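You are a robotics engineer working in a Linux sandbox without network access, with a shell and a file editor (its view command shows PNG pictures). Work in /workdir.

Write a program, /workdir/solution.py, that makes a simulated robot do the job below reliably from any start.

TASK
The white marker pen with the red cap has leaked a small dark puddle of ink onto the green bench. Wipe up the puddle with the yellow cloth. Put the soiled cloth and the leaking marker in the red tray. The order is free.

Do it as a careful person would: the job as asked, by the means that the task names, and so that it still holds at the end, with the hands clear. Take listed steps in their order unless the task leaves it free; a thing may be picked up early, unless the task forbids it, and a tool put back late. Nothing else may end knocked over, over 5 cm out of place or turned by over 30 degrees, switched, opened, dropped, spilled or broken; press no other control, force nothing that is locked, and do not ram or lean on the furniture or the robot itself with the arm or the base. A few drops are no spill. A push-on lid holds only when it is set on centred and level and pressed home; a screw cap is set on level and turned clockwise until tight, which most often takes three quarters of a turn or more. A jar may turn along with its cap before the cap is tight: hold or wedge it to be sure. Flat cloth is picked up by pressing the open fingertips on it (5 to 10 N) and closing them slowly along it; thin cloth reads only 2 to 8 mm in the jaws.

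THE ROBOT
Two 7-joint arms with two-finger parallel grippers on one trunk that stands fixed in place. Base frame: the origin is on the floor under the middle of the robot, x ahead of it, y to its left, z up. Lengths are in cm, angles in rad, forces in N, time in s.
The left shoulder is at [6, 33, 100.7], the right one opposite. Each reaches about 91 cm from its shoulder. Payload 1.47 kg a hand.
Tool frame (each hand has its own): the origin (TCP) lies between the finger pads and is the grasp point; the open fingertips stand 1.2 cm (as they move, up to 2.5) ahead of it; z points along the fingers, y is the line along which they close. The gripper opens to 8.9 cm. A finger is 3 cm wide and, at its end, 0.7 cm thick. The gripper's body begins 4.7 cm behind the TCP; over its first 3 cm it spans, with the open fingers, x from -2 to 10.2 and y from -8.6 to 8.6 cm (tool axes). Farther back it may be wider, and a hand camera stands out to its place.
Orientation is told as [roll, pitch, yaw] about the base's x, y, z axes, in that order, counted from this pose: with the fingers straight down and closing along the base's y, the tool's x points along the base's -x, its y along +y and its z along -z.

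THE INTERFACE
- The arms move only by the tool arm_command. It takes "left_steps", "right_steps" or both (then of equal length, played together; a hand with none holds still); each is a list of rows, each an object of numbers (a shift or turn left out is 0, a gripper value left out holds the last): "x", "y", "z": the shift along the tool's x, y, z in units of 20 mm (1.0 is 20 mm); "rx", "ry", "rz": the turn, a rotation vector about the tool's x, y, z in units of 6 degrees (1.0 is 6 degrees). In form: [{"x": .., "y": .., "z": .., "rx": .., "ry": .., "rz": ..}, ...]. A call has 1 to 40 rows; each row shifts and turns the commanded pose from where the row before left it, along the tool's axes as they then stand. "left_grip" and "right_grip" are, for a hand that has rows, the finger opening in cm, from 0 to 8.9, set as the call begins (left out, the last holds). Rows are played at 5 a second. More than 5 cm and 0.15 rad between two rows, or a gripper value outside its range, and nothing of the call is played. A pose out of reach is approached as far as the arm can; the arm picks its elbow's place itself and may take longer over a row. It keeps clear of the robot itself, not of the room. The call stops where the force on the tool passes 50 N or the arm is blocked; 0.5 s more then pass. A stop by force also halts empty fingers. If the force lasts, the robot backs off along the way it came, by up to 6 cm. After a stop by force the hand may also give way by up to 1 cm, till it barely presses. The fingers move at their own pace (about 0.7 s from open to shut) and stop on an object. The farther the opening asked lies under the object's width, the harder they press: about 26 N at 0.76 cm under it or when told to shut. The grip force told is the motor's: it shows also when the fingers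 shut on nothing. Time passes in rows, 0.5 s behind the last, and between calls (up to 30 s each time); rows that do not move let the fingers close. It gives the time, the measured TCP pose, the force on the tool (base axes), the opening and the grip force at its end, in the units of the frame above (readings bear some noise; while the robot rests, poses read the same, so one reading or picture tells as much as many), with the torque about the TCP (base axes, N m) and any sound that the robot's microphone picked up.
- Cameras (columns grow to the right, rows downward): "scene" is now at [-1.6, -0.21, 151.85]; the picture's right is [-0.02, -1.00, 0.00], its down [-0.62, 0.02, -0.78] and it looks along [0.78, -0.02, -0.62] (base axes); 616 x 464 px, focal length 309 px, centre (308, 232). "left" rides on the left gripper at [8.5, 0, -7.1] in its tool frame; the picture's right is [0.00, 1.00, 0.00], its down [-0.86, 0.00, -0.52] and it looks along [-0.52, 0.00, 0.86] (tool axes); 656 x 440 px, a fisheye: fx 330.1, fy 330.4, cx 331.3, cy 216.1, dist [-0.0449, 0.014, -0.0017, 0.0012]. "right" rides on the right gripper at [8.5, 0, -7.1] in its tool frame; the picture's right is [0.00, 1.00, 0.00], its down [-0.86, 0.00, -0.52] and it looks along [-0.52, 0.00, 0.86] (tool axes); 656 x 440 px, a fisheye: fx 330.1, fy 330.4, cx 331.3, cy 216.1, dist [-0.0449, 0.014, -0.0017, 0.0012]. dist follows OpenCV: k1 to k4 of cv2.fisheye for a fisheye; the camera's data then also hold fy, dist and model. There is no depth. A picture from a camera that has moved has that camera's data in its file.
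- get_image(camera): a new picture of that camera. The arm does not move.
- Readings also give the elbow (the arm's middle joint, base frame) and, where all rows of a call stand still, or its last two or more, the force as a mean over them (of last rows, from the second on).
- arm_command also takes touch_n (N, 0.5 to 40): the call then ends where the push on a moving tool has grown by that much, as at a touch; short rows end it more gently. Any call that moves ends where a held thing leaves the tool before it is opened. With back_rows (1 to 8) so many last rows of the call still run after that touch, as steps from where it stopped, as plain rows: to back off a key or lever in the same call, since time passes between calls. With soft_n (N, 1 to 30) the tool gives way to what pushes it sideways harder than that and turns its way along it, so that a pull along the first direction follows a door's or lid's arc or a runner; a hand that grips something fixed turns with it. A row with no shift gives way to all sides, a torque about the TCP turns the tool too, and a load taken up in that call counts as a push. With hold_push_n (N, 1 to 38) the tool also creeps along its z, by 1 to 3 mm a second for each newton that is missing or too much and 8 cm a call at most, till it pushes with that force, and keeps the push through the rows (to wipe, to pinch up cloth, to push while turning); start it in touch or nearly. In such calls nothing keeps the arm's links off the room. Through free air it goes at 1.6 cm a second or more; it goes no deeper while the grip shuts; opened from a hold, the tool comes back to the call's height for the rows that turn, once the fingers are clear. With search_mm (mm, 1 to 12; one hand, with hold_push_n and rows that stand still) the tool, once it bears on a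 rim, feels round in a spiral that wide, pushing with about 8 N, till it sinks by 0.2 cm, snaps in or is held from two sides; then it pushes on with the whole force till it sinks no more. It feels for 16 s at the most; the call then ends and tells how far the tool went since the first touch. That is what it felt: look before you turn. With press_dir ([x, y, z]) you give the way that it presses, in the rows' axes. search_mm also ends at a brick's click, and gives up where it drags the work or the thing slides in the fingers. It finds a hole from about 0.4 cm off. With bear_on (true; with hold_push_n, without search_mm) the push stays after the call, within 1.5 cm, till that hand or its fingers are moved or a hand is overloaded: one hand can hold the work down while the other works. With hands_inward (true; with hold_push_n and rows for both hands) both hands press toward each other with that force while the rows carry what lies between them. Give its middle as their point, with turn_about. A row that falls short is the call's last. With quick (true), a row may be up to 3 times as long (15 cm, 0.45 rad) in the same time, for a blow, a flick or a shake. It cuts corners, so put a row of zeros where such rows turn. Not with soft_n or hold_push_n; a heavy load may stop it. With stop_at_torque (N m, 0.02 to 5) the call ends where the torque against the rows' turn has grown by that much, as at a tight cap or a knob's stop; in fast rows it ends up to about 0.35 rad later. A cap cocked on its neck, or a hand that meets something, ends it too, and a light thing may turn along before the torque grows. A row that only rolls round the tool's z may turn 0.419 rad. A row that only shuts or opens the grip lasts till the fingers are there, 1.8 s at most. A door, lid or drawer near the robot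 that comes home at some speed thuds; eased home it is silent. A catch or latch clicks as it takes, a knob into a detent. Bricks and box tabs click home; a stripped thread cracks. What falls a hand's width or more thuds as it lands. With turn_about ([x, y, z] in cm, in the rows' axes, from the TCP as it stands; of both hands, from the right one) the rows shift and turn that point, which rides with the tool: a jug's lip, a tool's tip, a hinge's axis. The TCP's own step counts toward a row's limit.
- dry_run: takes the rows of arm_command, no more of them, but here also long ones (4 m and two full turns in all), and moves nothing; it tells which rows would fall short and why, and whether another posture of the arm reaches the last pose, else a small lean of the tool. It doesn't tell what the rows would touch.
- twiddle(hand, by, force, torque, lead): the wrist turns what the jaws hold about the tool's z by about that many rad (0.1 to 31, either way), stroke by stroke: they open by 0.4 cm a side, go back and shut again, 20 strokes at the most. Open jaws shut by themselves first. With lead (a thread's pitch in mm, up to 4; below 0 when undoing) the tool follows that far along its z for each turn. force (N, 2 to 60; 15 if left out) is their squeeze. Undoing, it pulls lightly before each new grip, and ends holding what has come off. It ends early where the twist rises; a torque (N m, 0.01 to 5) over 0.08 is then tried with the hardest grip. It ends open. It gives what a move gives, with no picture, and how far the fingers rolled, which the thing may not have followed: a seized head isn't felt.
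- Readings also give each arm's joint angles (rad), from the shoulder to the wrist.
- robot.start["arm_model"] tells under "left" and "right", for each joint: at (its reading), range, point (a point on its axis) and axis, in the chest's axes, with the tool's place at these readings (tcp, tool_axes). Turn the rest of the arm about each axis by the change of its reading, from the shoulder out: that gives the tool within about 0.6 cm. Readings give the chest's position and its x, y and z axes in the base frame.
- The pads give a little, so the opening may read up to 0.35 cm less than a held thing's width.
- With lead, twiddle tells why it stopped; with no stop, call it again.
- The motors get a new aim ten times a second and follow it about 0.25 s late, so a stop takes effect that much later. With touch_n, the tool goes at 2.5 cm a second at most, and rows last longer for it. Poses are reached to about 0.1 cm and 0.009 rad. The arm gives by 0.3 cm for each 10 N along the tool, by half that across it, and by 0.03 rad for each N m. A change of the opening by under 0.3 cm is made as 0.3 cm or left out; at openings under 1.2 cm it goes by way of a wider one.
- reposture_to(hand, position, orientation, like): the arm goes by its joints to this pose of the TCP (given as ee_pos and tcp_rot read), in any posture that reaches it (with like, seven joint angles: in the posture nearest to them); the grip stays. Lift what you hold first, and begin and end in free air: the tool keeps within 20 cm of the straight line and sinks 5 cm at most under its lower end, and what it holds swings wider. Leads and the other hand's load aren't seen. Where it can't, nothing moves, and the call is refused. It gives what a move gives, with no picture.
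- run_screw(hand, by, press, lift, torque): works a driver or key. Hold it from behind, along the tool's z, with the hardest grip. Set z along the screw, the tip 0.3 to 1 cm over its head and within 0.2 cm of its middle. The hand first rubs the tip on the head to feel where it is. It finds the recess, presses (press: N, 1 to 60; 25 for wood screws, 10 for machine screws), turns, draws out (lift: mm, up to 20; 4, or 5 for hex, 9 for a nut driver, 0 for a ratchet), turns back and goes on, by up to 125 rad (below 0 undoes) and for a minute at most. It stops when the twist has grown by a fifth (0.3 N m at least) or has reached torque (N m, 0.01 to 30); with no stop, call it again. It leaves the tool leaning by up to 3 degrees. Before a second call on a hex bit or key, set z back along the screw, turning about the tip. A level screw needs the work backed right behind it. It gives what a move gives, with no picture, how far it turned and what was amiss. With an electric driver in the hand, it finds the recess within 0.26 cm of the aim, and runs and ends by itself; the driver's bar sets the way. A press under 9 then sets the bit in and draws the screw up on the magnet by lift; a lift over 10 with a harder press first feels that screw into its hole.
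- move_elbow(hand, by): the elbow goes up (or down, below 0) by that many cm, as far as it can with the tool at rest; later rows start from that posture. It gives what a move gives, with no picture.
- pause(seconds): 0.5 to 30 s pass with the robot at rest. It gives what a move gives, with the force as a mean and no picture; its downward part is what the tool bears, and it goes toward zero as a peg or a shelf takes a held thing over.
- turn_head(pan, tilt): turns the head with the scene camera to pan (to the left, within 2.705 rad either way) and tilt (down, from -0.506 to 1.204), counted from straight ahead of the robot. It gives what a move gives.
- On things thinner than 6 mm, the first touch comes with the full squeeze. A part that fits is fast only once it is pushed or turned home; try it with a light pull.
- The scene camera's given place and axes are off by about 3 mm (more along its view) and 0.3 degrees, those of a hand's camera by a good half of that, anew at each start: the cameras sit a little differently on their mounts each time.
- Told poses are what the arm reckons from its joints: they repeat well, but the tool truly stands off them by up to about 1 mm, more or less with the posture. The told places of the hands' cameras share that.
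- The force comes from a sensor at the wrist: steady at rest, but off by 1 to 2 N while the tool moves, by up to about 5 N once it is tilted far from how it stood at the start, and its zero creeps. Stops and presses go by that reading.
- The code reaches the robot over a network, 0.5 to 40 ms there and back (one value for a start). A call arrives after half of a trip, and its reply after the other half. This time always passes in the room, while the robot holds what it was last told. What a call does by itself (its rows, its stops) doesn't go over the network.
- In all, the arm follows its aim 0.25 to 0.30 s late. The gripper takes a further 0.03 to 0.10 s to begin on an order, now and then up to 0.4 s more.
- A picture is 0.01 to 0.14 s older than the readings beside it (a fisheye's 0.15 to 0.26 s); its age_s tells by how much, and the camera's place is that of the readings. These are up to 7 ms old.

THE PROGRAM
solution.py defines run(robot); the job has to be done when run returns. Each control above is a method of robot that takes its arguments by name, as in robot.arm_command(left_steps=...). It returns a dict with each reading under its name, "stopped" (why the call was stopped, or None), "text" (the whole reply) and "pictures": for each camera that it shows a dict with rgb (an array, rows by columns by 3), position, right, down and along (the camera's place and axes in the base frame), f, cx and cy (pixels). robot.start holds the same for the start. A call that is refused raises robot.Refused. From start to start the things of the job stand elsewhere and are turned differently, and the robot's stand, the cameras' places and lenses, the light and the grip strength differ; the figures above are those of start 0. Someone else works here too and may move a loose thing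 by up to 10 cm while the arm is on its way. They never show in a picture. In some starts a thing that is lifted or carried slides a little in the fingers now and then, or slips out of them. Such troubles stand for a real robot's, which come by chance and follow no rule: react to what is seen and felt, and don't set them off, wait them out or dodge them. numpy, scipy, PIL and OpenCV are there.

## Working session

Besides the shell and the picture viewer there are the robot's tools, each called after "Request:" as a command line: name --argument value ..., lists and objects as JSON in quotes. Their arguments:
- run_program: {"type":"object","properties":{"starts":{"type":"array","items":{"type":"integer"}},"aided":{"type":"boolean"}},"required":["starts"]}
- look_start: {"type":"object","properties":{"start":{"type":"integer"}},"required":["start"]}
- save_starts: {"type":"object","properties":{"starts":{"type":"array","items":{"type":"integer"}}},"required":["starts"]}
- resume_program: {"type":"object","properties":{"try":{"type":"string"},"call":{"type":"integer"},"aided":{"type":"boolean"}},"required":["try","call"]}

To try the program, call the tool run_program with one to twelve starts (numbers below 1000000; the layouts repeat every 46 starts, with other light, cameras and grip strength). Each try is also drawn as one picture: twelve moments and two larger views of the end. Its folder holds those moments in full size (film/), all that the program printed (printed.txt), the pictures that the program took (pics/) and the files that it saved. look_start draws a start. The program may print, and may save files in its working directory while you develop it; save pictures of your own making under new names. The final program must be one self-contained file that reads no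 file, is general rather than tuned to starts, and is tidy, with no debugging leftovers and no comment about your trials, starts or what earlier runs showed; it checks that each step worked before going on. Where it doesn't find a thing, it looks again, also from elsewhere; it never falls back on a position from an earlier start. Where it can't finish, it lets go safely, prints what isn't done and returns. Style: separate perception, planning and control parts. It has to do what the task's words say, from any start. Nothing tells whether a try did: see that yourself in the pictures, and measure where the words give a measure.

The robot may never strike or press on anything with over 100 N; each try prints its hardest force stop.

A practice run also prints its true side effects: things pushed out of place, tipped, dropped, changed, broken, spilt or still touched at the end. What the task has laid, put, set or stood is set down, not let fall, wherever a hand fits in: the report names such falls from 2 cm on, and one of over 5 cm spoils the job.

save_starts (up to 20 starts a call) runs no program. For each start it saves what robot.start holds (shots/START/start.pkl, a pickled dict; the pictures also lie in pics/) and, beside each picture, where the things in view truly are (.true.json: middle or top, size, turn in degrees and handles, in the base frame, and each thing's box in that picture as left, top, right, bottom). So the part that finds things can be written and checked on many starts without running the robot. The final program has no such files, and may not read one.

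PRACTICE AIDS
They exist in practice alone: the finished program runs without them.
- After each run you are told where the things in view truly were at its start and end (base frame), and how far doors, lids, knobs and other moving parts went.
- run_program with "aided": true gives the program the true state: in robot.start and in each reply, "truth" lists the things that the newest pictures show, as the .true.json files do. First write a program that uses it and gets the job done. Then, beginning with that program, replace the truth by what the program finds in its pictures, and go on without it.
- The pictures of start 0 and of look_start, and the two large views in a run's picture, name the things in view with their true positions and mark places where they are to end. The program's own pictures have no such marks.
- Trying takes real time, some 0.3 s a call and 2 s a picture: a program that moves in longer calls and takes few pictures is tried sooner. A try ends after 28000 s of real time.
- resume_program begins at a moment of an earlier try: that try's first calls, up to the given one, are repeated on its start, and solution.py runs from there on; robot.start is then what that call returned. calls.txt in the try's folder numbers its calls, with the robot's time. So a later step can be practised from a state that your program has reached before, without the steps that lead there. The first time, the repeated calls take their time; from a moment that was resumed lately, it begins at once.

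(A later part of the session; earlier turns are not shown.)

View /workdir/runs/007_start0/film.png

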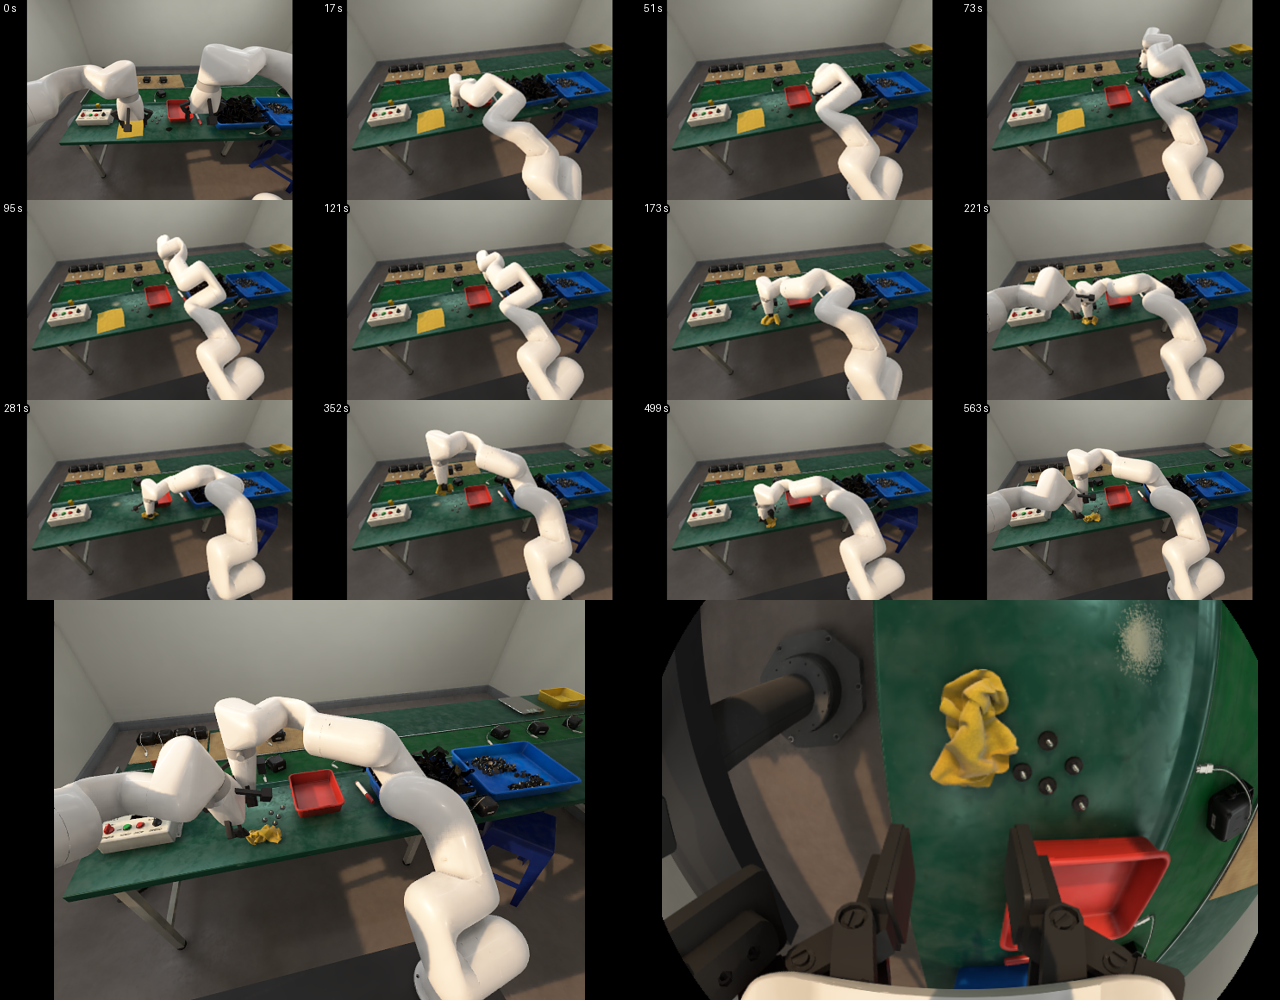

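```bash
cd /workdir; cat > dev/log.py <<'E'
import sys,re
# compact view of a trace: dev/log.py RUN [from to]
import glob
d=glob.glob('runs/'+sys.argv[1]+'*')[0]
t0=float(sys.argv[2]) if len(sys.argv)>2 else 0; t1=float(sys.argv[3]) if len(sys.argv)>3 else 1e9
t=0
for l in open(d+'/printed.txt'):
    m=re.match(r'([\d.]+) [lr] ',l)
    if m: t=float(m.group(1))
    if t0<=t<=t1:
        l=l.rstrip().replace('   []','').replace('  []','').replace(', ',',').replace('the commanded pose','cp').replace('the force on the tool changed by as much as was asked','TOUCH')
        print(l[:175])
E
python3 dev/log.py 007_start0 135 250 | grep -v set_opening
```

```text
136.7 r _run_module_as_main/_run_code/free_hands 7 [76.68,-31.02,89.31] [0.419,0.0,-2.981] F [-0.1,-0.2,0.1] gap 3.01 j7 -0.042
138.0 r look_at/travel/move 19 [76.6,-31.07,96.2] [0.419,0.002,-2.981] F [0.1,0.0,0.2] gap 8.9 j7 -0.094
141.6 r look_at/travel/move 15 [57.5,16.0,100.5] [-0.113,0.162,-2.99] F [-0.1,0.6,0.0] gap 8.9 j7 0.534
   > find_cloth [62.05 20.  ] area 315.062
   > plan_pinch [61.53 19.5  79.7 ] yaw -137 lean [12. 12.]
   > plan_pinch [61.53 19.5  79.7 ] yaw -137 lean [12. 12.]
144.9 r pick_up_cloth/travel/move 8 [57.86,16.11,95.89] [0.0,0.298,-2.384] F [-0.1,0.0,0.0] gap 5.95 j7 -0.066
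   > find_cloth [61.74 19.96] area 308.688
146.5 r fetch_cloth/pick_up_cloth/move 4 [60.55,18.6,83.95] [-0.002,0.298,-2.384] F [-0.6,0.1,-0.8] gap 5.95 j7 -0.068
149.8 r fetch_cloth/pick_up_cloth/feel 12 [61.57,19.59,78.68] [-0.002,0.298,-2.386] F [-0.3,0.1,0.5] gap 5.95 j7 -0.063 stopped in row 12 (right hand): TOUCH; cp now lies on t
151.2 r use_and_stow_cloth/fetch_cloth/pick_up_cloth 4 [61.59,19.6,78.63] [0.0,0.306,-2.386] F [-2.9,-1.6,7.0] gap 6.05 j7 -0.063
165.9 r fetch_cloth/pick_up_cloth/move 10 [61.41,19.7,97.58] [0.01,0.384,-2.379] F [0.2,0.3,-0.7] gap 0.26 j7 -0.037
166.9 r fetch_cloth/pick_up_cloth/move 1 [61.27,19.94,98.42] [0.0,0.4,-2.384] F [-0.1,0.8,-0.1] gap 0.26 j7 -0.037
   > plan_run_up [58.67  5.07 79.36] yaw -90 lean [0. 0.]
170.0 r wipe/land_cloth/move 12 [58.68,5.04,98.6] [-0.003,0.002,-1.567] F [-0.3,0.1,-0.1] gap 0.26 j7 -0.948
172.5 r wipe/land_cloth/move 9 [58.61,5.07,82.35] [0.0,-0.003,-1.578] F [-0.1,0.0,0.1] gap 0.26 j7 -0.946
174.8 r wipe/land_cloth/feel 7 [58.76,5.13,79.43] [0.003,-0.002,-1.569] F [-0.2,-0.5,2.4] gap 0.29 j7 -0.951 stopped in row 7 (right hand): TOUCH; cp now lies on the row's lin
175.9 r wipe/land_cloth/feel 3 [58.64,5.03,79.41] [0.001,-0.002,-1.569] F [0.3,-0.3,2.8] gap 0.26 j7 -0.951
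177.3 r use_and_stow_cloth/wipe/slide 4 [58.76,5.08,79.34] [0.003,-0.002,-1.569] F [-0.3,-0.7,5.5] gap 0.29 j7 -0.951
185.9 r use_and_stow_cloth/wipe/slide 40 [57.5,-9.22,78.91] [0.0,0.005,-1.562] F [0.5,3.6,5.7] gap 0.26 j7 -1.152
194.5 r use_and_stow_cloth/wipe/slide 40 [58.09,-7.87,78.8] [-0.002,-0.003,-1.568] F [-0.2,-2.9,6.3] gap 0.29 j7 -1.105
195.9 r use_and_stow_cloth/wipe/slide 4 [58.72,-4.18,78.78] [-0.003,-0.005,-1.568] F [-0.3,-2.8,5.9] gap 0.29 j7 -1.049
199.0 r wipe/land_cloth/move 12 [58.49,5.23,98.37] [0.002,0.007,-1.573] F [-0.3,0.5,0.4] gap 0.26 j7 -0.911
199.8 r wipe/land_cloth/move 1 [58.67,5.07,98.59] [0.0,0.0,-1.564] F [0.2,0.4,0.6] gap 0.26 j7 -0.922
202.2 r wipe/land_cloth/move 9 [58.68,5.06,82.41] [-0.002,-0.002,-1.573] F [0.0,0.1,0.1] gap 0.26 j7 -0.913
204.3 r wipe/land_cloth/feel 8 [58.74,5.07,79.03] [-0.002,-0.002,-1.573] F [-0.4,0.2,3.0] gap 0.26 j7 -0.909
208.7 l look_at/travel/move 23 [47.52,8.9,99.99] [-0.283,0.162,1.428] F [0.3,-0.2,0.5] gap 8.9 j7 -1.204
209.5 l look_at/travel/move 4 [47.52,8.87,99.95] [-0.283,0.162,1.428] F [0.1,0.1,0.0] gap 8.9 j7 -1.204
use_and_stow_cloth: the left hand did not get to its place
   > plan_free_spot [58.5  6. ]
212.5 r free_hands/set_down/move 11 [58.45,5.93,97.83] [0.0,0.0,-1.574] F [0.1,0.2,0.2] gap 0.26 j7 -0.901
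221.0 r free_hands/set_down/feel 37 [58.55,5.98,79.37] [0.002,-0.001,-1.572] F [-0.1,-0.4,2.8] gap 0.26 j7 -0.703
223.3 r free_hands/set_down/release 2 [58.46,5.97,79.26] [0.002,-0.001,-1.572] F [-0.8,0.2,0.8] gap 3.97 j7 -0.702
225.3 r _run_module_as_main/_run_code/free_hands 7 [58.49,5.95,89.26] [0.002,-0.001,-1.572] F [0.3,0.5,0.0] gap 3.97 j7 -0.74
227.0 r look_at/travel/move 5 [58.4,5.93,100.89] [0.0,0.007,-1.574] F [0.1,0.4,0.1] gap 8.9 j7 -0.785
   > find_cloth [58.21  6.76] area 77.750
231.4 l park/travel/move 19 [26.09,61.19,108.68] [-0.001,0.002,1.447] F [0.3,0.4,-0.2] gap 8.9 j7 -2.138
232.2 l park/travel/move 1 [26.09,60.95,108.68] [0.007,0.0,1.456] F [0.4,0.1,0.3] gap 8.9 j7 -2.126
   > plan_pinch [58.21  6.76 79.36] yaw -143 lean [0. 0.]
   > plan_pinch [58.21  6.76 79.36] yaw -143 lean [0. 0.]
235.2 r pick_up_cloth/travel/move 10 [58.22,6.75,96.47] [0.0,0.0,-2.489] F [0.1,0.2,0.2] gap 5.95 j7 0.11
   > find_cloth [58.5   6.89] area 78.750
236.7 r fetch_cloth/pick_up_cloth/move 4 [58.21,6.77,83.86] [0.0,0.0,-2.487] F [-0.1,0.3,0.3] gap 5.95 j7 0.152
239.8 r fetch_cloth/pick_up_cloth/feel 12 [58.2,6.71,78.68] [0.0,-0.002,-2.496] F [0.5,0.5,0.8] gap 6.02 j7 0.171 stopped in row 12 (right hand): TOUCH; cp now lies on the row
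241.2 r use_and_stow_cloth/fetch_cloth/pick_up_cloth 4 [58.34,6.72,78.5] [0.005,0.002,-2.499] F [-0.9,-1.3,6.9] gap 6.08 j7 0.175
```

```bash
cd /workdir; python3 dev/log.py 007_start1 0 215 | grep -v "cloth/set_opening"
```

```text
   > find_bench_height 75.5
   > find_tray [ 70.49 -16.93] 0.0
   > find_marker [ 65.97 -34.63] -173.6
   > find_cloth [57.61 20.74] area 347.688
   > find_cloth [57.1  19.72] area 330.688
   > find_cloth [56.56 19.78] area 333.188
4.5 l park/travel/move 17 [25.96,61.05,108.76] [-0.002,0.0,1.447] F [0.1,0.2,0.2] gap 8.89 j7 -2.22
   > find_puddle [54.1  -8.05] area 13.438
7.0 r look_at/travel/move 9 [54.08,-8.0,99.5] [-0.002,0.0,0.0] F [-0.3,0.2,0.3] gap 8.89 j7 -2.92
   > find_puddle [54.27 -7.87] area 11.625
8.3 r look_at/travel/move 3 [54.28,-7.93,99.49] [0.0,0.0,-0.002] F [-0.1,0.0,-0.1] gap 8.89 j7 -2.923
   > plan_free_spot [60.  -1.5]
11.5 r feel_bench/travel/move 9 [60.04,-1.46,81.94] [0.005,0.0,0.026] F [0.1,-0.3,-0.1] gap 1.47 j7 -3.019
13.5 r survey/feel_bench/feel 12 [59.98,-1.48,79.3] [0.005,0.0,0.026] F [-0.4,-0.2,0.7] gap 1.47 j7 -3.028 stopped in row 7 (right hand): TOUCH; cp now lies on the row's lin
17.5 r look_at/travel/move 17 [66.11,-34.45,100.99] [-0.007,-0.002,-0.52] F [-0.3,0.4,0.2] gap 8.89 j7 -2.962
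18.3 r look_at/travel/move 1 [65.98,-34.66,100.84] [0.001,0.002,-0.53] F [-0.3,0.0,-0.2] gap 8.89 j7 -2.958
   > find_marker [ 64.56 -34.38] -173.4
19.6 r look_at/travel/move 3 [64.56,-34.41,100.84] [0.001,0.002,-0.53] F [-0.1,0.1,0.0] gap 8.89 j7 -2.957
   > find_marker [ 64.55 -34.45] -173.5
   > find_tray [ 69.08 -17.45] 0.0
   > plan_marker_grasp [ 64.51 -34.13  79.77] yaw -173 lean [ 1. -9.]
26.1 r line_up_on_marker/travel/move 26 [64.32,-32.11,92.68] [0.164,0.005,-3.025] F [0.0,-0.2,-0.4] gap 5.48 j7 -0.609
   > find_marker [ 64.64 -34.63] -172.9
   > find_tray [ 70.99 -17.48] -1.0
27.3 r stow_marker/pick_up_marker/move 2 [64.46,-33.01,87.66] [0.153,0.0,-3.025] F [0.0,-0.3,-0.3] gap 2.99 j7 -0.644
31.3 r stow_marker/pick_up_marker/feel 17 [64.56,-34.27,79.69] [0.154,0.002,-3.034] F [0.0,-0.1,-0.2] gap 2.99 j7 -0.679
32.9 r stow_marker/pick_up_marker/set_opening 2 [64.59,-34.28,80.09] [0.154,0.0,-3.034] F [-0.1,-0.2,0.0] gap 0.0 j7 -0.675 stopped in row 2 (right hand): the held thing left 
stow_marker: the right hand missed the marker
34.9 r _run_module_as_main/_run_code/free_hands 7 [64.44,-32.71,89.97] [0.154,0.002,-3.034] F [-0.1,0.1,-0.6] gap 2.99 j7 -0.616
36.7 r look_at/travel/move 6 [64.71,-34.63,100.85] [0.003,-0.002,-3.033] F [-0.5,0.0,-0.3] gap 8.89 j7 -0.618
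   > find_marker [ 64.75 -34.98] -174.5
37.9 r look_at/travel/move 3 [64.67,-34.93,100.81] [0.003,-0.002,-3.033] F [0.0,-0.1,-0.7] gap 8.89 j7 -0.623
   > find_marker [ 64.76 -34.88] -174.5
   > find_tray [ 70.85 -17.56] -1.0
   > plan_marker_grasp [ 68.71 -34.18  79.77] yaw -175 lean [ 1. -9.]
40.4 r line_up_on_marker/travel/move 5 [68.57,-32.13,92.6] [0.152,0.0,-3.044] F [-0.2,-0.2,-0.5] gap 5.48 j7 -0.527
   > find_marker [ 64.79 -34.76] -174.0
   > find_tray [ 71.18 -17.44] 0.0
41.7 r stow_marker/pick_up_marker/move 2 [68.58,-32.81,87.65] [0.159,0.005,-3.046] F [0.0,-0.2,-0.7] gap 2.99 j7 -0.557
45.5 r stow_marker/pick_up_marker/feel 16 [68.69,-34.05,79.78] [0.157,-0.002,-3.044] F [-0.4,-0.3,-0.3] gap 2.99 j7 -0.59
46.9 r stow_marker/pick_up_marker/set_opening 2 [68.73,-34.06,80.06] [0.159,0.0,-3.044] F [-0.4,-0.2,3.9] gap 0.0 j7 -0.588
stow_marker: the right hand missed the marker
48.9 r _run_module_as_main/_run_code/free_hands 7 [68.59,-32.56,89.69] [0.152,0.001,-3.046] F [0.0,-0.5,-0.6] gap 2.99 j7 -0.539
50.7 r look_at/travel/move 6 [64.8,-34.74,100.84] [-0.002,0.0,-3.047] F [-0.5,-0.4,-0.3] gap 8.84 j7 -0.607
   > find_marker [ 64.68 -33.82] -175.5
52.0 r look_at/travel/move 3 [64.74,-33.77,100.81] [0.007,-0.002,-3.049] F [-0.4,-0.4,-0.6] gap 8.84 j7 -0.588
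   > find_marker [ 64.64 -33.77] -175.2
   > find_tray [ 70.79 -17.48] 0.0
   > plan_marker_grasp [ 64.64 -33.67  79.6 ] yaw -175 lean [ 0. -3.]
54.2 r line_up_on_marker/travel/move 4 [64.58,-32.92,92.64] [0.05,-0.002,-3.056] F [-0.1,-0.1,-0.5] gap 5.57 j7 -0.613
   > find_marker [ 64.71 -33.73] -174.9
   > find_tray [ 70.99 -17.12] 0.0
55.4 r stow_marker/pick_up_marker/move 2 [64.55,-33.3,87.56] [0.05,-0.002,-3.058] F [-0.1,-0.2,-0.3] gap 3.04 j7 -0.648
59.2 r stow_marker/pick_up_marker/feel 16 [64.61,-33.71,79.59] [0.05,-0.002,-3.058] F [-0.2,-0.4,-0.3] gap 3.04 j7 -0.688
60.4 r stow_marker/pick_up_marker/set_opening 2 [64.6,-33.7,79.6] [0.052,0.007,-3.058] F [-0.2,0.2,-0.1] gap 1.52 j7 -0.691
62.0 r stow_marker/pick_up_marker/move 5 [64.61,-33.23,86.63] [0.052,0.0,-3.058] F [-0.2,0.0,-0.7] gap 1.52 j7 -0.648
   > plan_marker_placing [ 70.88 -18.5   80.15] yaw -180 lean [ 0. -4.]
64.8 r stow_marker/lay_marker_in_tray/move 11 [70.91,-18.52,88.6] [0.068,0.002,-3.14] F [-0.1,-0.3,-0.3] gap 1.52 j7 -0.18
   > find_tray [ 69.81 -16.52] -1.0
   > plan_marker_placing [ 69.68 -17.89  80.15] yaw -181 lean [ 0. -4.]
66.3 r stow_marker/lay_marker_in_tray/move 3 [69.64,-17.88,86.18] [0.077,0.009,3.128] F [-0.5,-0.5,-0.5] gap 1.47 j7 -0.182
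   > find_tray [ 70.93 -17.13] 8.0
   > plan_marker_placing [ 70.64 -15.79  80.15] yaw -172 lean [-0.  4.]
67.9 r stow_marker/lay_marker_in_tray/move 4 [70.7,-15.78,86.24] [-0.073,0.007,-3.004] F [-0.6,-0.3,-0.7] gap 1.47 j7 -0.333
   > find_tray [ 69.84 -17.08] -1.0
   > plan_marker_placing [ 69.71 -18.45  80.15] yaw -181 lean [ 0. -4.]
69.6 r stow_marker/lay_marker_in_tray/move 4 [69.68,-18.45,86.17] [0.072,0.009,3.123] F [-0.4,0.2,-0.9] gap 1.47 j7 -0.194
   > find_tray [ 70.76 -17.25] 8.0
72.3 r stow_marker/lay_marker_in_tray/feel 13 [69.71,-18.47,81.42] [0.07,0.007,3.123] F [-0.1,0.0,-0.2] gap 0.0 j7 -0.206 stopped in row 11 (right hand): the held thing left t
73.5 r stow_marker/lay_marker_in_tray/feel 3 [69.71,-18.48,81.42] [0.07,0.007,3.123] F [-0.2,-0.4,-0.3] gap 0.0 j7 -0.206
stow_marker: the marker slipped out of the right hand
75.5 r _run_module_as_main/_run_code/free_hands 7 [69.67,-17.76,91.39] [0.07,0.009,3.123] F [-0.2,0.0,-0.5] gap 2.99 j7 -0.148
77.8 r look_at/travel/move 8 [64.66,-33.77,100.91] [0.003,0.0,3.119] F [-0.4,-0.2,-0.3] gap 8.84 j7 -0.461
   > find_marker [ 71.83 -18.4 ] 173.6
80.0 r look_at/travel/move 7 [69.8,-17.42,100.8] [-0.012,0.036,3.12] F [-0.2,0.1,-0.3] gap 8.84 j7 -0.098
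   > find_tray [ 70.21 -17.1 ] 1.0
   > find_marker [ 71.77 -18.24] 174.0
83.4 r look_at/travel/move 13 [54.24,17.26,100.37] [-0.147,0.133,3.116] F [-0.7,-0.3,-0.3] gap 8.84 j7 0.436
   > find_cloth [57.01 19.7 ] area 302.688
   > plan_pinch [56.81 19.49 79.45] yaw -134 lean [5. 5.]
   > plan_pinch [56.81 19.49 79.45] yaw -134 lean [5. 5.]
86.5 r pick_up_cloth/travel/move 10 [55.4,18.0,96.37] [0.003,0.12,-2.344] F [-1.0,0.0,-0.3] gap 5.96 j7 -0.288
   > find_cloth [57.09 19.96] area 302.625
88.2 r fetch_cloth/pick_up_cloth/move 4 [56.48,19.07,83.87] [-0.003,0.124,-2.339] F [-0.4,-0.3,-0.5] gap 5.96 j7 -0.367
91.5 r fetch_cloth/pick_up_cloth/feel 12 [56.81,19.56,78.41] [0.002,0.117,-2.345] F [-0.6,0.4,0.6] gap 5.96 j7 -0.342 stopped in row 12 (right hand): TOUCH; cp now lies on the
92.9 r use_and_stow_cloth/fetch_cloth/pick_up_cloth 4 [56.85,19.59,78.36] [0.003,0.117,-2.347] F [-2.0,-1.9,7.6] gap 6.01 j7 -0.337
107.7 r fetch_cloth/pick_up_cloth/move 10 [56.85,19.31,97.63] [-0.005,0.232,-2.346] F [-0.6,-0.2,-0.6] gap 0.24 j7 -0.323
108.5 r fetch_cloth/pick_up_cloth/move 1 [56.77,19.29,98.25] [-0.005,0.249,-2.346] F [-0.5,-0.3,-0.2] gap 0.24 j7 -0.333
   > plan_run_up [55.64  4.9  79.29] yaw -96 lean [0. 0.]
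111.0 r wipe/land_cloth/move 9 [55.66,4.9,98.18] [0.002,0.004,-1.67] F [-0.4,0.1,-0.1] gap 0.24 j7 -1.216
113.2 r wipe/land_cloth/move 8 [55.79,4.87,82.26] [0.0,0.002,-1.681] F [-0.4,-0.2,-0.4] gap 0.24 j7 -1.304
114.0 r wipe/land_cloth/move 1 [55.58,4.88,82.25] [0.002,-0.007,-1.67] F [-0.4,-0.4,-0.3] gap 0.24 j7 -1.307
116.4 r wipe/land_cloth/feel 7 [55.72,4.91,79.11] [-0.002,0.0,-1.681] F [-0.3,-0.5,1.4] gap 0.24 j7 -1.319 stopped in row 7 (right hand): TOUCH; cp now lies on the row's lin
117.6 r wipe/land_cloth/feel 3 [55.64,4.91,79.09] [-0.002,0.0,-1.681] F [0.2,-0.2,1.9] gap 0.24 j7 -1.319
119.0 r use_and_stow_cloth/wipe/slide 4 [55.67,4.94,78.97] [0.0,0.002,-1.681] F [-0.3,-0.7,5.4] gap 0.24 j7 -1.319
127.6 r use_and_stow_cloth/wipe/slide 40 [52.95,-9.01,78.74] [-0.002,0.009,-1.672] F [0.0,4.6,6.2] gap 0.24 j7 -1.585
136.2 r use_and_stow_cloth/wipe/slide 40 [53.68,-7.91,78.66] [-0.003,-0.001,-1.679] F [-2.9,-3.7,7.0] gap 0.24 j7 -1.491
137.6 r use_and_stow_cloth/wipe/slide 4 [54.64,-4.36,78.7] [-0.002,-0.003,-1.679] F [-2.0,-4.3,6.0] gap 0.24 j7 -1.415
140.6 r wipe/land_cloth/move 12 [55.59,5.11,98.03] [0.005,0.0,-1.679] F [-0.4,-0.5,-0.2] gap 0.24 j7 -1.124
141.4 r wipe/land_cloth/move 1 [55.67,4.95,98.22] [-0.005,0.002,-1.67] F [-0.3,-0.4,-0.3] gap 0.24 j7 -1.136
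143.6 r wipe/land_cloth/move 8 [55.63,4.9,82.32] [0.004,0.0,-1.679] F [-0.5,-0.1,0.2] gap 0.24 j7 -1.22
146.1 r wipe/land_cloth/feel 8 [55.71,4.86,79.21] [0.0,0.002,-1.679] F [0.0,-0.4,1.2] gap 0.24 j7 -1.232 stopped in row 8 (right hand): TOUCH; cp now lies on the row's lin
147.3 r wipe/land_cloth/feel 3 [55.7,4.89,79.22] [0.0,0.002,-1.679] F [-0.2,-0.6,1.9] gap 0.24 j7 -1.232
151.4 l look_at/travel/move 22 [43.53,10.97,100.28] [-0.262,0.168,1.424] F [0.3,0.2,0.3] gap 8.89 j7 -1.271
152.2 l look_at/travel/move 5 [43.53,10.91,100.17] [-0.262,0.168,1.424] F [0.4,0.0,0.0] gap 8.89 j7 -1.271
use_and_stow_cloth: the left hand did not get to its place
   > plan_free_spot [55.5  4.5]
155.2 r free_hands/set_down/move 11 [55.51,4.48,97.81] [0.0,0.002,-1.679] F [-0.6,-0.2,-0.3] gap 0.24 j7 -1.133
163.4 r free_hands/set_down/feel 38 [55.41,4.45,79.19] [0.0,0.002,-1.679] F [-0.4,-0.3,0.7] gap 0.24 j7 -1.236
164.8 r set_down/release/set_opening 2 [55.42,4.44,79.24] [0.0,0.002,-1.677] F [-0.1,-0.4,1.1] gap 3.92 j7 -1.236
165.8 r free_hands/set_down/release 2 [55.42,4.44,79.23] [0.0,0.002,-1.677] F [-0.2,-0.4,1.4] gap 3.92 j7 -1.236
167.8 r _run_module_as_main/_run_code/free_hands 7 [55.41,4.42,89.19] [0.0,0.004,-1.679] F [-0.6,0.0,-0.2] gap 3.96 j7 -1.175
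169.4 r look_at/travel/move 5 [55.54,4.46,100.84] [-0.001,0.0,-1.679] F [-0.2,0.2,-0.3] gap 8.89 j7 -1.103
   > find_cloth [56.08  3.94] area 98.000
173.6 l park/travel/move 18 [25.83,61.01,108.6] [-0.002,0.005,1.454] F [-0.3,-0.1,-0.1] gap 8.89 j7 -2.211
174.4 l park/travel/move 1 [26.03,60.99,108.69] [0.0,-0.005,1.454] F [-0.2,-0.1,-0.3] gap 8.89 j7 -2.206
   > plan_pinch [56.08  3.94 79.29] yaw -144 lean [0. 0.]
   > plan_pinch [56.08  3.94 79.29] yaw -144 lean [0. 0.]
177.3 r pick_up_cloth/travel/move 9 [56.05,3.97,96.35] [-0.002,-0.007,-2.501] F [-0.5,-0.2,-0.1] gap 6.01 j7 -0.37
   > find_cloth [56.02  3.73] area 97.562
179.7 r fetch_cloth/pick_up_cloth/move 4 [56.15,3.94,83.82] [0.002,0.007,-2.508] F [-0.5,-0.2,-0.5] gap 6.01 j7 -0.445
182.7 r fetch_cloth/pick_up_cloth/feel 12 [56.12,3.88,78.94] [0.002,-0.007,-2.508] F [-0.6,-0.3,-0.2] gap 6.01 j7 -0.456 stopped in row 12 (right hand): TOUCH; cp now lies on 
184.1 r use_and_stow_cloth/fetch_cloth/pick_up_cloth 4 [56.07,3.98,78.41] [-0.002,-0.003,-2.506] F [-2.6,-0.6,6.4] gap 6.07 j7 -0.461
195.6 r fetch_cloth/pick_up_cloth/move 14 [56.23,3.99,105.29] [0.002,-0.006,-2.503] F [-0.1,-0.5,-0.1] gap 0.48 j7 -0.291
196.4 r fetch_cloth/pick_up_cloth/move 1 [56.17,4.06,105.75] [0.0,0.007,-2.503] F [-0.4,-0.2,-0.5] gap 0.48 j7 -0.291
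   > plan_run_up [55.64  4.9  79.29] yaw -96 lean [0. 0.]
199.6 r wipe/land_cloth/move 8 [55.6,4.84,105.8] [0.0,0.007,-1.676] F [-0.5,0.0,-0.4] gap 0.48 j7 -1.063
202.6 r wipe/land_cloth/move 12 [55.61,4.82,82.28] [0.0,-0.002,-1.676] F [-0.5,0.0,-0.4] gap 0.48 j7 -1.204
204.8 r wipe/land_cloth/feel 7 [55.69,4.9,79.29] [0.0,-0.002,-1.677] F [-0.5,-0.6,1.6] gap 0.48 j7 -1.213 stopped in row 7 (right hand): TOUCH; cp now lies on the row's lin
206.0 r wipe/land_cloth/feel 3 [55.68,4.9,79.28] [0.0,-0.002,-1.677] F [-0.4,-0.7,1.6] gap 0.48 j7 -1.213
207.4 r use_and_stow_cloth/wipe/slide 4 [55.72,4.93,79.14] [0.0,0.0,-1.677] F [-1.4,-1.6,6.1] gap 0.48 j7 -1.213
```

```bash
cd /workdir; python3 dev/log.py 007_start2 0 160 | grep -v "cloth/set_opening" | cut -c1-150 | head -70; echo ......; python3 dev/log.py 007_start32 0 75 | cut -c1-150
```

```text
   > find_bench_height 75.75
   > find_tray [ 80.87 -12.04] 0.0
   > find_marker None
   > find_marker [ 72.21 -29.71] 12.6
   > find_cloth [64.29 24.18] area 177.562
   > find_cloth [66.62 25.  ] area 323.438
   > find_cloth [67.02 24.88] area 336.375
4.3 l park/travel/move 16 [25.92,61.0,108.76] [0.0,0.003,1.452] F [-0.2,0.1,-0.1] gap 8.88 j7 -2.032
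   > find_puddle [64.35 -3.08] area 10.812
7.4 r look_at/travel/move 12 [64.33,-3.11,99.74] [0.0,0.0,0.0] F [-0.1,0.4,-0.1] gap 8.88 j7 -2.787
   > find_puddle [64.38 -3.12] area 11.688
8.7 r look_at/travel/move 3 [64.41,-3.15,99.68] [0.0,0.0,-0.002] F [0.1,0.1,-0.2] gap 8.88 j7 -2.787
   > plan_free_spot [ 63. -12.]
11.8 r feel_bench/travel/move 9 [63.03,-11.98,82.21] [0.0,0.003,-0.143] F [0.3,0.1,-0.1] gap 1.48 j7 -2.861
14.3 r survey/feel_bench/feel 13 [63.01,-11.99,78.5] [0.0,0.002,-0.143] F [0.1,-0.1,0.4] gap 1.48 j7 -2.885 stopped in row 10 (right hand): TOUCH; cp 
17.6 r look_at/travel/move 13 [71.07,-29.81,100.03] [0.019,-0.039,-0.454] F [0.0,0.3,-0.1] gap 8.84 j7 -2.812
18.3 r look_at/travel/move 1 [71.18,-29.7,100.06] [0.017,-0.038,-0.452] F [0.0,0.3,-0.1] gap 8.84 j7 -2.81
   > find_marker [ 71.36 -29.52] 15.1
19.5 r look_at/travel/move 3 [71.41,-29.5,100.06] [0.003,0.004,-0.452] F [0.2,0.0,0.0] gap 8.84 j7 -2.796
   > find_marker [ 71.31 -29.47] 15.5
   > find_tray [ 79.78 -12.4 ] 0.0
   > plan_marker_grasp [ 71.26 -29.27  78.9 ] yaw -165 lean [ 2. -6.]
25.7 r line_up_on_marker/travel/move 25 [70.92,-27.97,91.75] [0.101,0.0,-2.869] F [0.2,0.1,0.0] gap 5.44 j7 -0.49
   > find_marker [ 70.96 -29.23] 15.7
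   > find_tray None
26.9 r stow_marker/pick_up_marker/move 2 [70.93,-28.19,86.87] [0.11,0.0,-2.869] F [0.2,0.3,-0.4] gap 2.96 j7 -0.515
30.9 r stow_marker/pick_up_marker/feel 17 [71.16,-28.98,78.94] [0.103,0.002,-2.871] F [0.0,0.2,-0.1] gap 2.96 j7 -0.557
32.0 r stow_marker/pick_up_marker/set_opening 2 [71.15,-29.0,78.92] [0.101,0.002,-2.876] F [0.0,0.2,-0.3] gap 1.66 j7 -0.552
33.5 r stow_marker/pick_up_marker/move 5 [70.99,-28.32,85.9] [0.106,-0.004,-2.875] F [0.1,0.1,-0.9] gap 1.66 j7 -0.51
   > plan_marker_placing [ 81.97 -12.15  79.58] yaw -90 lean [24.  0.]
37.5 r stow_marker/lay_marker_in_tray/move 17 [81.96,-12.12,87.75] [0.422,0.0,-1.564] F [0.1,0.3,-0.8] gap 1.66 j7 -1.508
   > find_tray [ 80.19 -12.13] -2.0
41.6 r stow_marker/lay_marker_in_tray/feel 17 [81.96,-11.99,79.68] [0.421,0.002,-1.572] F [0.3,0.4,-0.2] gap 1.66 j7 -1.501
42.8 r lay_marker_in_tray/release/set_opening 2 [81.93,-12.01,79.65] [0.421,0.002,-1.572] F [0.3,0.6,-0.2] gap 2.96 j7 -1.501
43.7 r stow_marker/lay_marker_in_tray/release 2 [81.93,-12.01,79.64] [0.421,0.002,-1.572] F [0.3,0.7,-0.3] gap 2.96 j7 -1.501
45.5 r stow_marker/lay_marker_in_tray/move 6 [77.77,-12.0,88.81] [0.421,0.002,-1.572] F [0.3,0.3,-1.0] gap 2.96 j7 -1.546
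47.2 r look_at/travel/move 6 [74.78,-13.72,99.4] [0.232,0.063,-1.566] F [0.1,0.1,-0.3] gap 8.88 j7 -1.531
   > find_tray [ 79.94 -12.11] 0.0
   > find_marker [ 83.9  -14.22] 90.5
50.5 r look_at/travel/move 13 [60.88,19.15,98.58] [0.262,0.246,-1.543] F [0.3,0.5,-0.1] gap 8.88 j7 -1.023
   > find_cloth [66.73 24.93] area 326.500
   > plan_pinch [65.73 23.97 78.92] yaw -136 lean [25. 24.]
   > plan_pinch [65.73 23.97 78.92] yaw -136 lean [25. 24.]
55.3 r pick_up_cloth/travel/move 12 [58.75,17.3,92.92] [0.0,0.602,-2.379] F [0.4,0.7,-0.1] gap 5.99 j7 -0.553
   > find_cloth [66.6  24.85] area 325.000
56.9 r fetch_cloth/pick_up_cloth/move 4 [63.89,22.24,82.57] [0.0,0.599,-2.377] F [0.3,0.3,-0.3] gap 5.99 j7 -0.483
59.6 r fetch_cloth/pick_up_cloth/feel 11 [65.38,23.69,78.71] [0.0,0.6,-2.377] F [0.4,0.4,0.5] gap 5.99 j7 -0.414 stopped in row 11 (right hand): TOUCH
61.0 r use_and_stow_cloth/fetch_cloth/pick_up_cloth 4 [65.42,23.72,78.66] [0.0,0.604,-2.375] F [-1.8,-1.2,6.7] gap 6.03 j7 -0.415
75.5 r fetch_cloth/pick_up_cloth/move 10 [65.39,23.84,96.41] [0.003,0.633,-2.382] F [0.3,0.3,-0.6] gap 0.22 j7 -0.293
76.4 r fetch_cloth/pick_up_cloth/move 1 [64.99,24.22,97.17] [0.002,0.654,-2.375] F [-0.1,0.7,-0.1] gap 0.22 j7 -0.321
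   > plan_run_up [65.35  9.55 78.48] yaw -96 lean [6. 4.]
79.2 r wipe/land_cloth/move 11 [65.07,9.38,97.57] [0.18,0.16,-1.662] F [0.0,0.8,-0.1] gap 0.22 j7 -1.063
81.8 r wipe/land_cloth/move 9 [65.42,9.52,81.49] [0.089,0.081,-1.674] F [-0.1,0.1,-0.2] gap 0.22 j7 -1.054
83.8 r wipe/land_cloth/feel 8 [65.41,9.47,79.43] [0.091,0.08,-1.674] F [0.2,-0.2,1.6] gap 0.22 j7 -1.072 stopped in row 7 (right hand): TOUCH; cp now 
84.9 r wipe/land_cloth/feel 3 [65.39,9.47,79.4] [0.091,0.08,-1.674] F [0.5,-0.2,2.1] gap 0.22 j7 -1.072
86.2 r use_and_stow_cloth/wipe/slide 4 [65.4,9.44,79.15] [0.093,0.079,-1.674] F [-0.2,-1.4,4.5] gap 0.22 j7 -1.072
94.8 r use_and_stow_cloth/wipe/slide 40 [62.64,-4.26,78.68] [0.089,0.087,-1.664] F [-0.2,4.7,5.8] gap 0.22 j7 -1.353
103.3 r use_and_stow_cloth/wipe/slide 40 [63.48,-3.27,78.66] [0.085,0.074,-1.672] F [-3.8,-3.8,8.5] gap 0.22 j7 -1.272
104.6 r use_and_stow_cloth/wipe/slide 4 [64.46,0.34,78.67] [0.085,0.074,-1.672] F [-2.2,-4.5,6.8] gap 0.22 j7 -1.197
107.5 r wipe/land_cloth/move 12 [64.92,9.59,97.37] [0.182,0.164,-1.662] F [0.1,0.1,-0.6] gap 0.22 j7 -0.991
108.3 r wipe/land_cloth/move 1 [65.09,9.37,97.59] [0.181,0.157,-1.661] F [0.1,0.3,-0.2] gap 0.22 j7 -0.991
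110.8 r wipe/land_cloth/move 9 [65.47,9.55,81.49] [0.094,0.084,-1.671] F [0.0,0.2,-0.1] gap 0.22 j7 -1.009
112.9 r wipe/land_cloth/feel 8 [65.41,9.56,79.0] [0.087,0.077,-1.67] F [0.1,0.9,1.6] gap 0.22 j7 -1.005 stopped in row 8 (right hand): TOUCH; cp now l
114.1 r wipe/land_cloth/feel 3 [65.4,9.56,79.0] [0.087,0.077,-1.67] F [-0.1,0.9,1.7] gap 0.22 j7 -1.005
118.4 l look_at/travel/move 22 [51.26,12.85,99.35] [-0.292,0.134,1.428] F [-0.3,-0.1,0.1] gap 8.88 j7 -1.271
119.1 l look_at/travel/move 5 [51.23,12.73,99.39] [-0.294,0.134,1.428] F [-0.3,-0.1,0.3] gap 8.88 j7 -1.269
use_and_stow_cloth: the left hand did not get to its place
   > plan_free_spot [61.5  9. ]
121.5 r free_hands/set_down/move 13 [65.26,9.54,94.37] [0.087,0.078,-1.67] F [0.0,0.1,-0.3] gap 0.22 j7 -0.908
122.8 r free_hands/set_down/move 3 [61.26,8.78,97.09] [0.089,0.08,-1.668] F [-0.2,0.0,-0.1] gap 0.22 j7 -0.97
......
   > find_bench_height 76.0
   > find_tray [44.74 -7.28] 0.0
   > find_marker [ 36.27 -23.73] -4.2
   > find_cloth [31.76 29.92] area 333.500
   > find_cloth [36.52 25.1 ] area 110.250
   > find_cloth [33.71 29.51] area 242.875
4.1 l park/travel/move 15 [25.96,61.0,108.72] [0.0,0.002,1.454] F [0.3,-0.2,-0.1] gap 8.88 j7 -2.234
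   > find_puddle None
   > find_puddle None
7.3 r look_at/travel/move 6 [30.77,-21.33,100.03] [0.0,-0.001,0.0] F [-0.1,0.0,-0.3] gap 8.88 j7 -2.236
   > find_puddle [28.79  1.68] area 11.688
9.8 r look_at/travel/move 9 [28.71,1.8,100.03] [0.0,0.0,0.0] F [-0.4,-0.2,0.2] gap 8.88 j7 -2.054
   > plan_free_spot [31.5 10.5]
13.3 r feel_bench/travel/move 11 [31.59,10.42,82.44] [-0.002,0.004,0.538] F [-0.1,-0.2,0.0] gap 1.48 j7 -2.806
15.8 r survey/feel_bench/feel 12 [31.55,10.48,78.51] [-0.002,0.002,0.538] F [-0.5,0.0,0.9] gap 1.48 j7 -2.855 stopped in row 10 (right hand): TOUCH; c
19.8 r look_at/travel/move 17 [36.32,-23.82,99.85] [0.005,0.002,-0.199] F [-0.1,0.1,-0.2] gap 8.88 j7 -2.253
20.5 r look_at/travel/move 1 [36.35,-23.75,100.12] [0.005,0.0,-0.197] F [-0.2,0.3,0.2] gap 8.88 j7 -2.253
   > find_marker [ 36.31 -23.88] -4.3
21.8 r look_at/travel/move 3 [36.23,-23.83,100.0] [-0.004,0.0,-0.197] F [-0.2,0.0,-0.1] gap 8.88 j7 -2.251
   > find_marker [ 36.24 -23.88] -4.1
   > find_tray [44.65 -7.56] 0.0
   > plan_marker_grasp [ 36.25 -23.78  78.81] yaw -4 lean [-0. -3.]
24.1 r line_up_on_marker/travel/move 5 [36.33,-23.1,91.79] [-0.054,-0.003,-0.08] F [-0.4,0.2,0.4] gap 5.47 j7 -2.309
   > find_marker [ 36.39 -23.89] -4.5
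   > find_tray [45.13 -8.  ] -1.0
25.2 r stow_marker/pick_up_marker/move 2 [36.26,-23.43,86.73] [-0.052,0.004,-0.072] F [-0.3,0.0,0.0] gap 2.95 j7 -2.33
29.1 r stow_marker/pick_up_marker/feel 16 [36.27,-23.78,79.17] [-0.052,0.002,-0.072] F [0.3,0.0,1.0] gap 2.95 j7 -2.416 stopped in row 16 (right hand)
30.3 r stow_marker/pick_up_marker/set_opening 2 [36.26,-23.79,79.17] [-0.052,0.002,-0.072] F [-0.2,-0.3,-0.2] gap 0.0 j7 -2.416
stow_marker: the right hand missed the marker
32.3 r _run_module_as_main/_run_code/free_hands 7 [36.29,-23.33,89.18] [-0.051,-0.003,-0.07] F [-0.1,0.1,0.0] gap 3.0 j7 -2.335
33.8 r look_at/travel/move 5 [36.43,-23.89,100.1] [0.003,-0.003,-0.073] F [-0.2,-0.1,0.3] gap 8.88 j7 -2.368
   > find_marker [ 41.64 -26.85] -4.4
35.5 r look_at/travel/move 5 [41.64,-26.83,99.94] [0.0,0.005,-0.324] F [-0.5,0.1,-0.1] gap 8.88 j7 -2.295
   > find_marker [ 41.42 -26.78] -3.7
   > find_tray [44.46 -7.38] 0.0
   > plan_marker_grasp [ 42.48 -25.87  79.17] yaw -4 lean [ -2. -24.]
38.8 r line_up_on_marker/travel/move 9 [42.75,-20.58,91.01] [-0.427,-0.001,-0.065] F [-0.9,-0.4,0.1] gap 5.47 j7 -2.351
   > find_marker [ 41.6  -26.73] -5.0
   > find_tray [44.47 -7.28] 0.0
40.5 r stow_marker/pick_up_marker/move 2 [42.75,-22.57,86.48] [-0.415,-0.002,-0.063] F [-0.2,-0.3,0.3] gap 2.95 j7 -2.367
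44.5 r stow_marker/pick_up_marker/feel 17 [42.55,-25.75,79.19] [-0.417,0.002,-0.065] F [-0.3,-0.2,-0.1] gap 2.95 j7 -2.429
45.6 r stow_marker/pick_up_marker/set_opening 2 [42.6,-25.75,79.23] [-0.417,0.0,-0.065] F [0.3,-0.6,2.2] gap 1.68 j7 -2.426
47.3 r stow_marker/pick_up_marker/move 5 [42.63,-23.05,85.53] [-0.417,0.002,-0.063] F [-0.6,-0.7,0.3] gap 0.0 j7 -2.372 stopped in row 5 (right hand):
48.4 r stow_marker/pick_up_marker/move 3 [42.64,-23.05,85.54] [-0.417,0.002,-0.064] F [-0.5,-0.5,0.4] gap 0.0 j7 -2.372
stow_marker: the marker slipped out of the right hand
50.4 r _run_module_as_main/_run_code/free_hands 7 [42.89,-18.95,94.74] [-0.417,0.0,-0.063] F [-0.2,-0.7,0.0] gap 3.0 j7 -2.358
52.5 r look_at/travel/move 8 [41.56,-26.78,99.95] [0.0,0.0,-0.326] F [-0.5,0.3,0.6] gap 8.88 j7 -2.288
   > find_marker [ 40.6  -28.14] -10.9
53.8 r look_at/travel/move 3 [40.67,-28.16,100.05] [-0.002,0.0,-0.326] F [-0.2,-0.1,0.1] gap 8.88 j7 -2.295
   > find_marker [ 40.55 -28.14] -10.6
   > find_tray [44.55 -7.53] -1.0
   > plan_marker_grasp [ 36.36 -26.25  79.39] yaw -8 lean [  6. -25.]
57.1 r line_up_on_marker/travel/move 9 [35.04,-20.73,91.12] [-0.424,-0.157,-0.115] F [-0.7,0.3,0.1] gap 5.47 j7 -1.984
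   > find_marker [ 40.73 -28.17] -12.9
   > find_tray [44.59 -6.19] 82.0
58.2 r stow_marker/pick_up_marker/move 2 [35.66,-22.65,86.56] [-0.422,-0.157,-0.115] F [-0.9,-0.1,0.0] gap 2.95 j7 -1.976
62.0 r stow_marker/pick_up_marker/feel 16 [36.48,-26.08,79.41] [-0.426,-0.164,-0.108] F [-1.5,0.3,0.1] gap 2.95 j7 -1.936
63.3 r stow_marker/pick_up_marker/set_opening 2 [36.66,-25.68,79.96] [-0.423,-0.164,-0.107] F [-2.4,2.9,14.4] gap 0.0 j7 -1.948
stow_marker: the right hand missed the marker
65.3 r _run_module_as_main/_run_code/free_hands 7 [35.44,-21.74,88.42] [-0.421,-0.164,-0.107] F [-1.0,-0.2,0.1] gap 3.0 j7 -1.972
67.4 r look_at/travel/move 8 [40.76,-28.21,100.11] [-0.007,-0.004,-0.145] F [-0.1,-0.1,0.0] gap 8.88 j7 -2.456
   > find_marker [ 40.45 -28.9 ] -11.0
68.6 r look_at/travel/move 3 [40.38,-28.81,99.96] [0.0,0.006,-0.145] F [-0.2,-0.2,0.0] gap 8.88 j7 -2.466
69.4 r look_at/travel/move 1 [40.49,-28.94,100.1] [0.0,-0.004,-0.145] F [-0.3,0.0,0.3] gap 8.88 j7 -2.466
   > find_marker [ 40.52 -28.87] -11.4
   > find_tray [44.68 -7.58] 0.0
   > plan_marker_grasp None
stow_marker: no clear grasp on the marker
71.1 r look_at/travel/move 3 [40.52,-28.9,100.0] [0.0,0.005,-0.145] F [-0.3,-0.1,0.2] gap 8.88 j7 -2.47
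   > find_marker [ 40.46 -28.84] -11.2
72.3 r look_at/travel/move 3 [40.45,-28.78,100.1] [0.0,-0.005,-0.145] F [-0.3,0.0,-0.2] gap 8.88 j7 -2.463
   > find_marker [ 40.47 -28.81] -11.2
   > find_tray [44.64 -7.49] -1.0
   > plan_marker_grasp None
stow_marker: no clear grasp on the marker
73.9 r look_at/travel/move 3 [40.45,-28.78,100.0] [0.0,0.005,-0.145] F [-0.5,-0.2,-0.1] gap 8.88 j7 -2.468
   > find_marker [ 40.53 -28.84] -11.4
```

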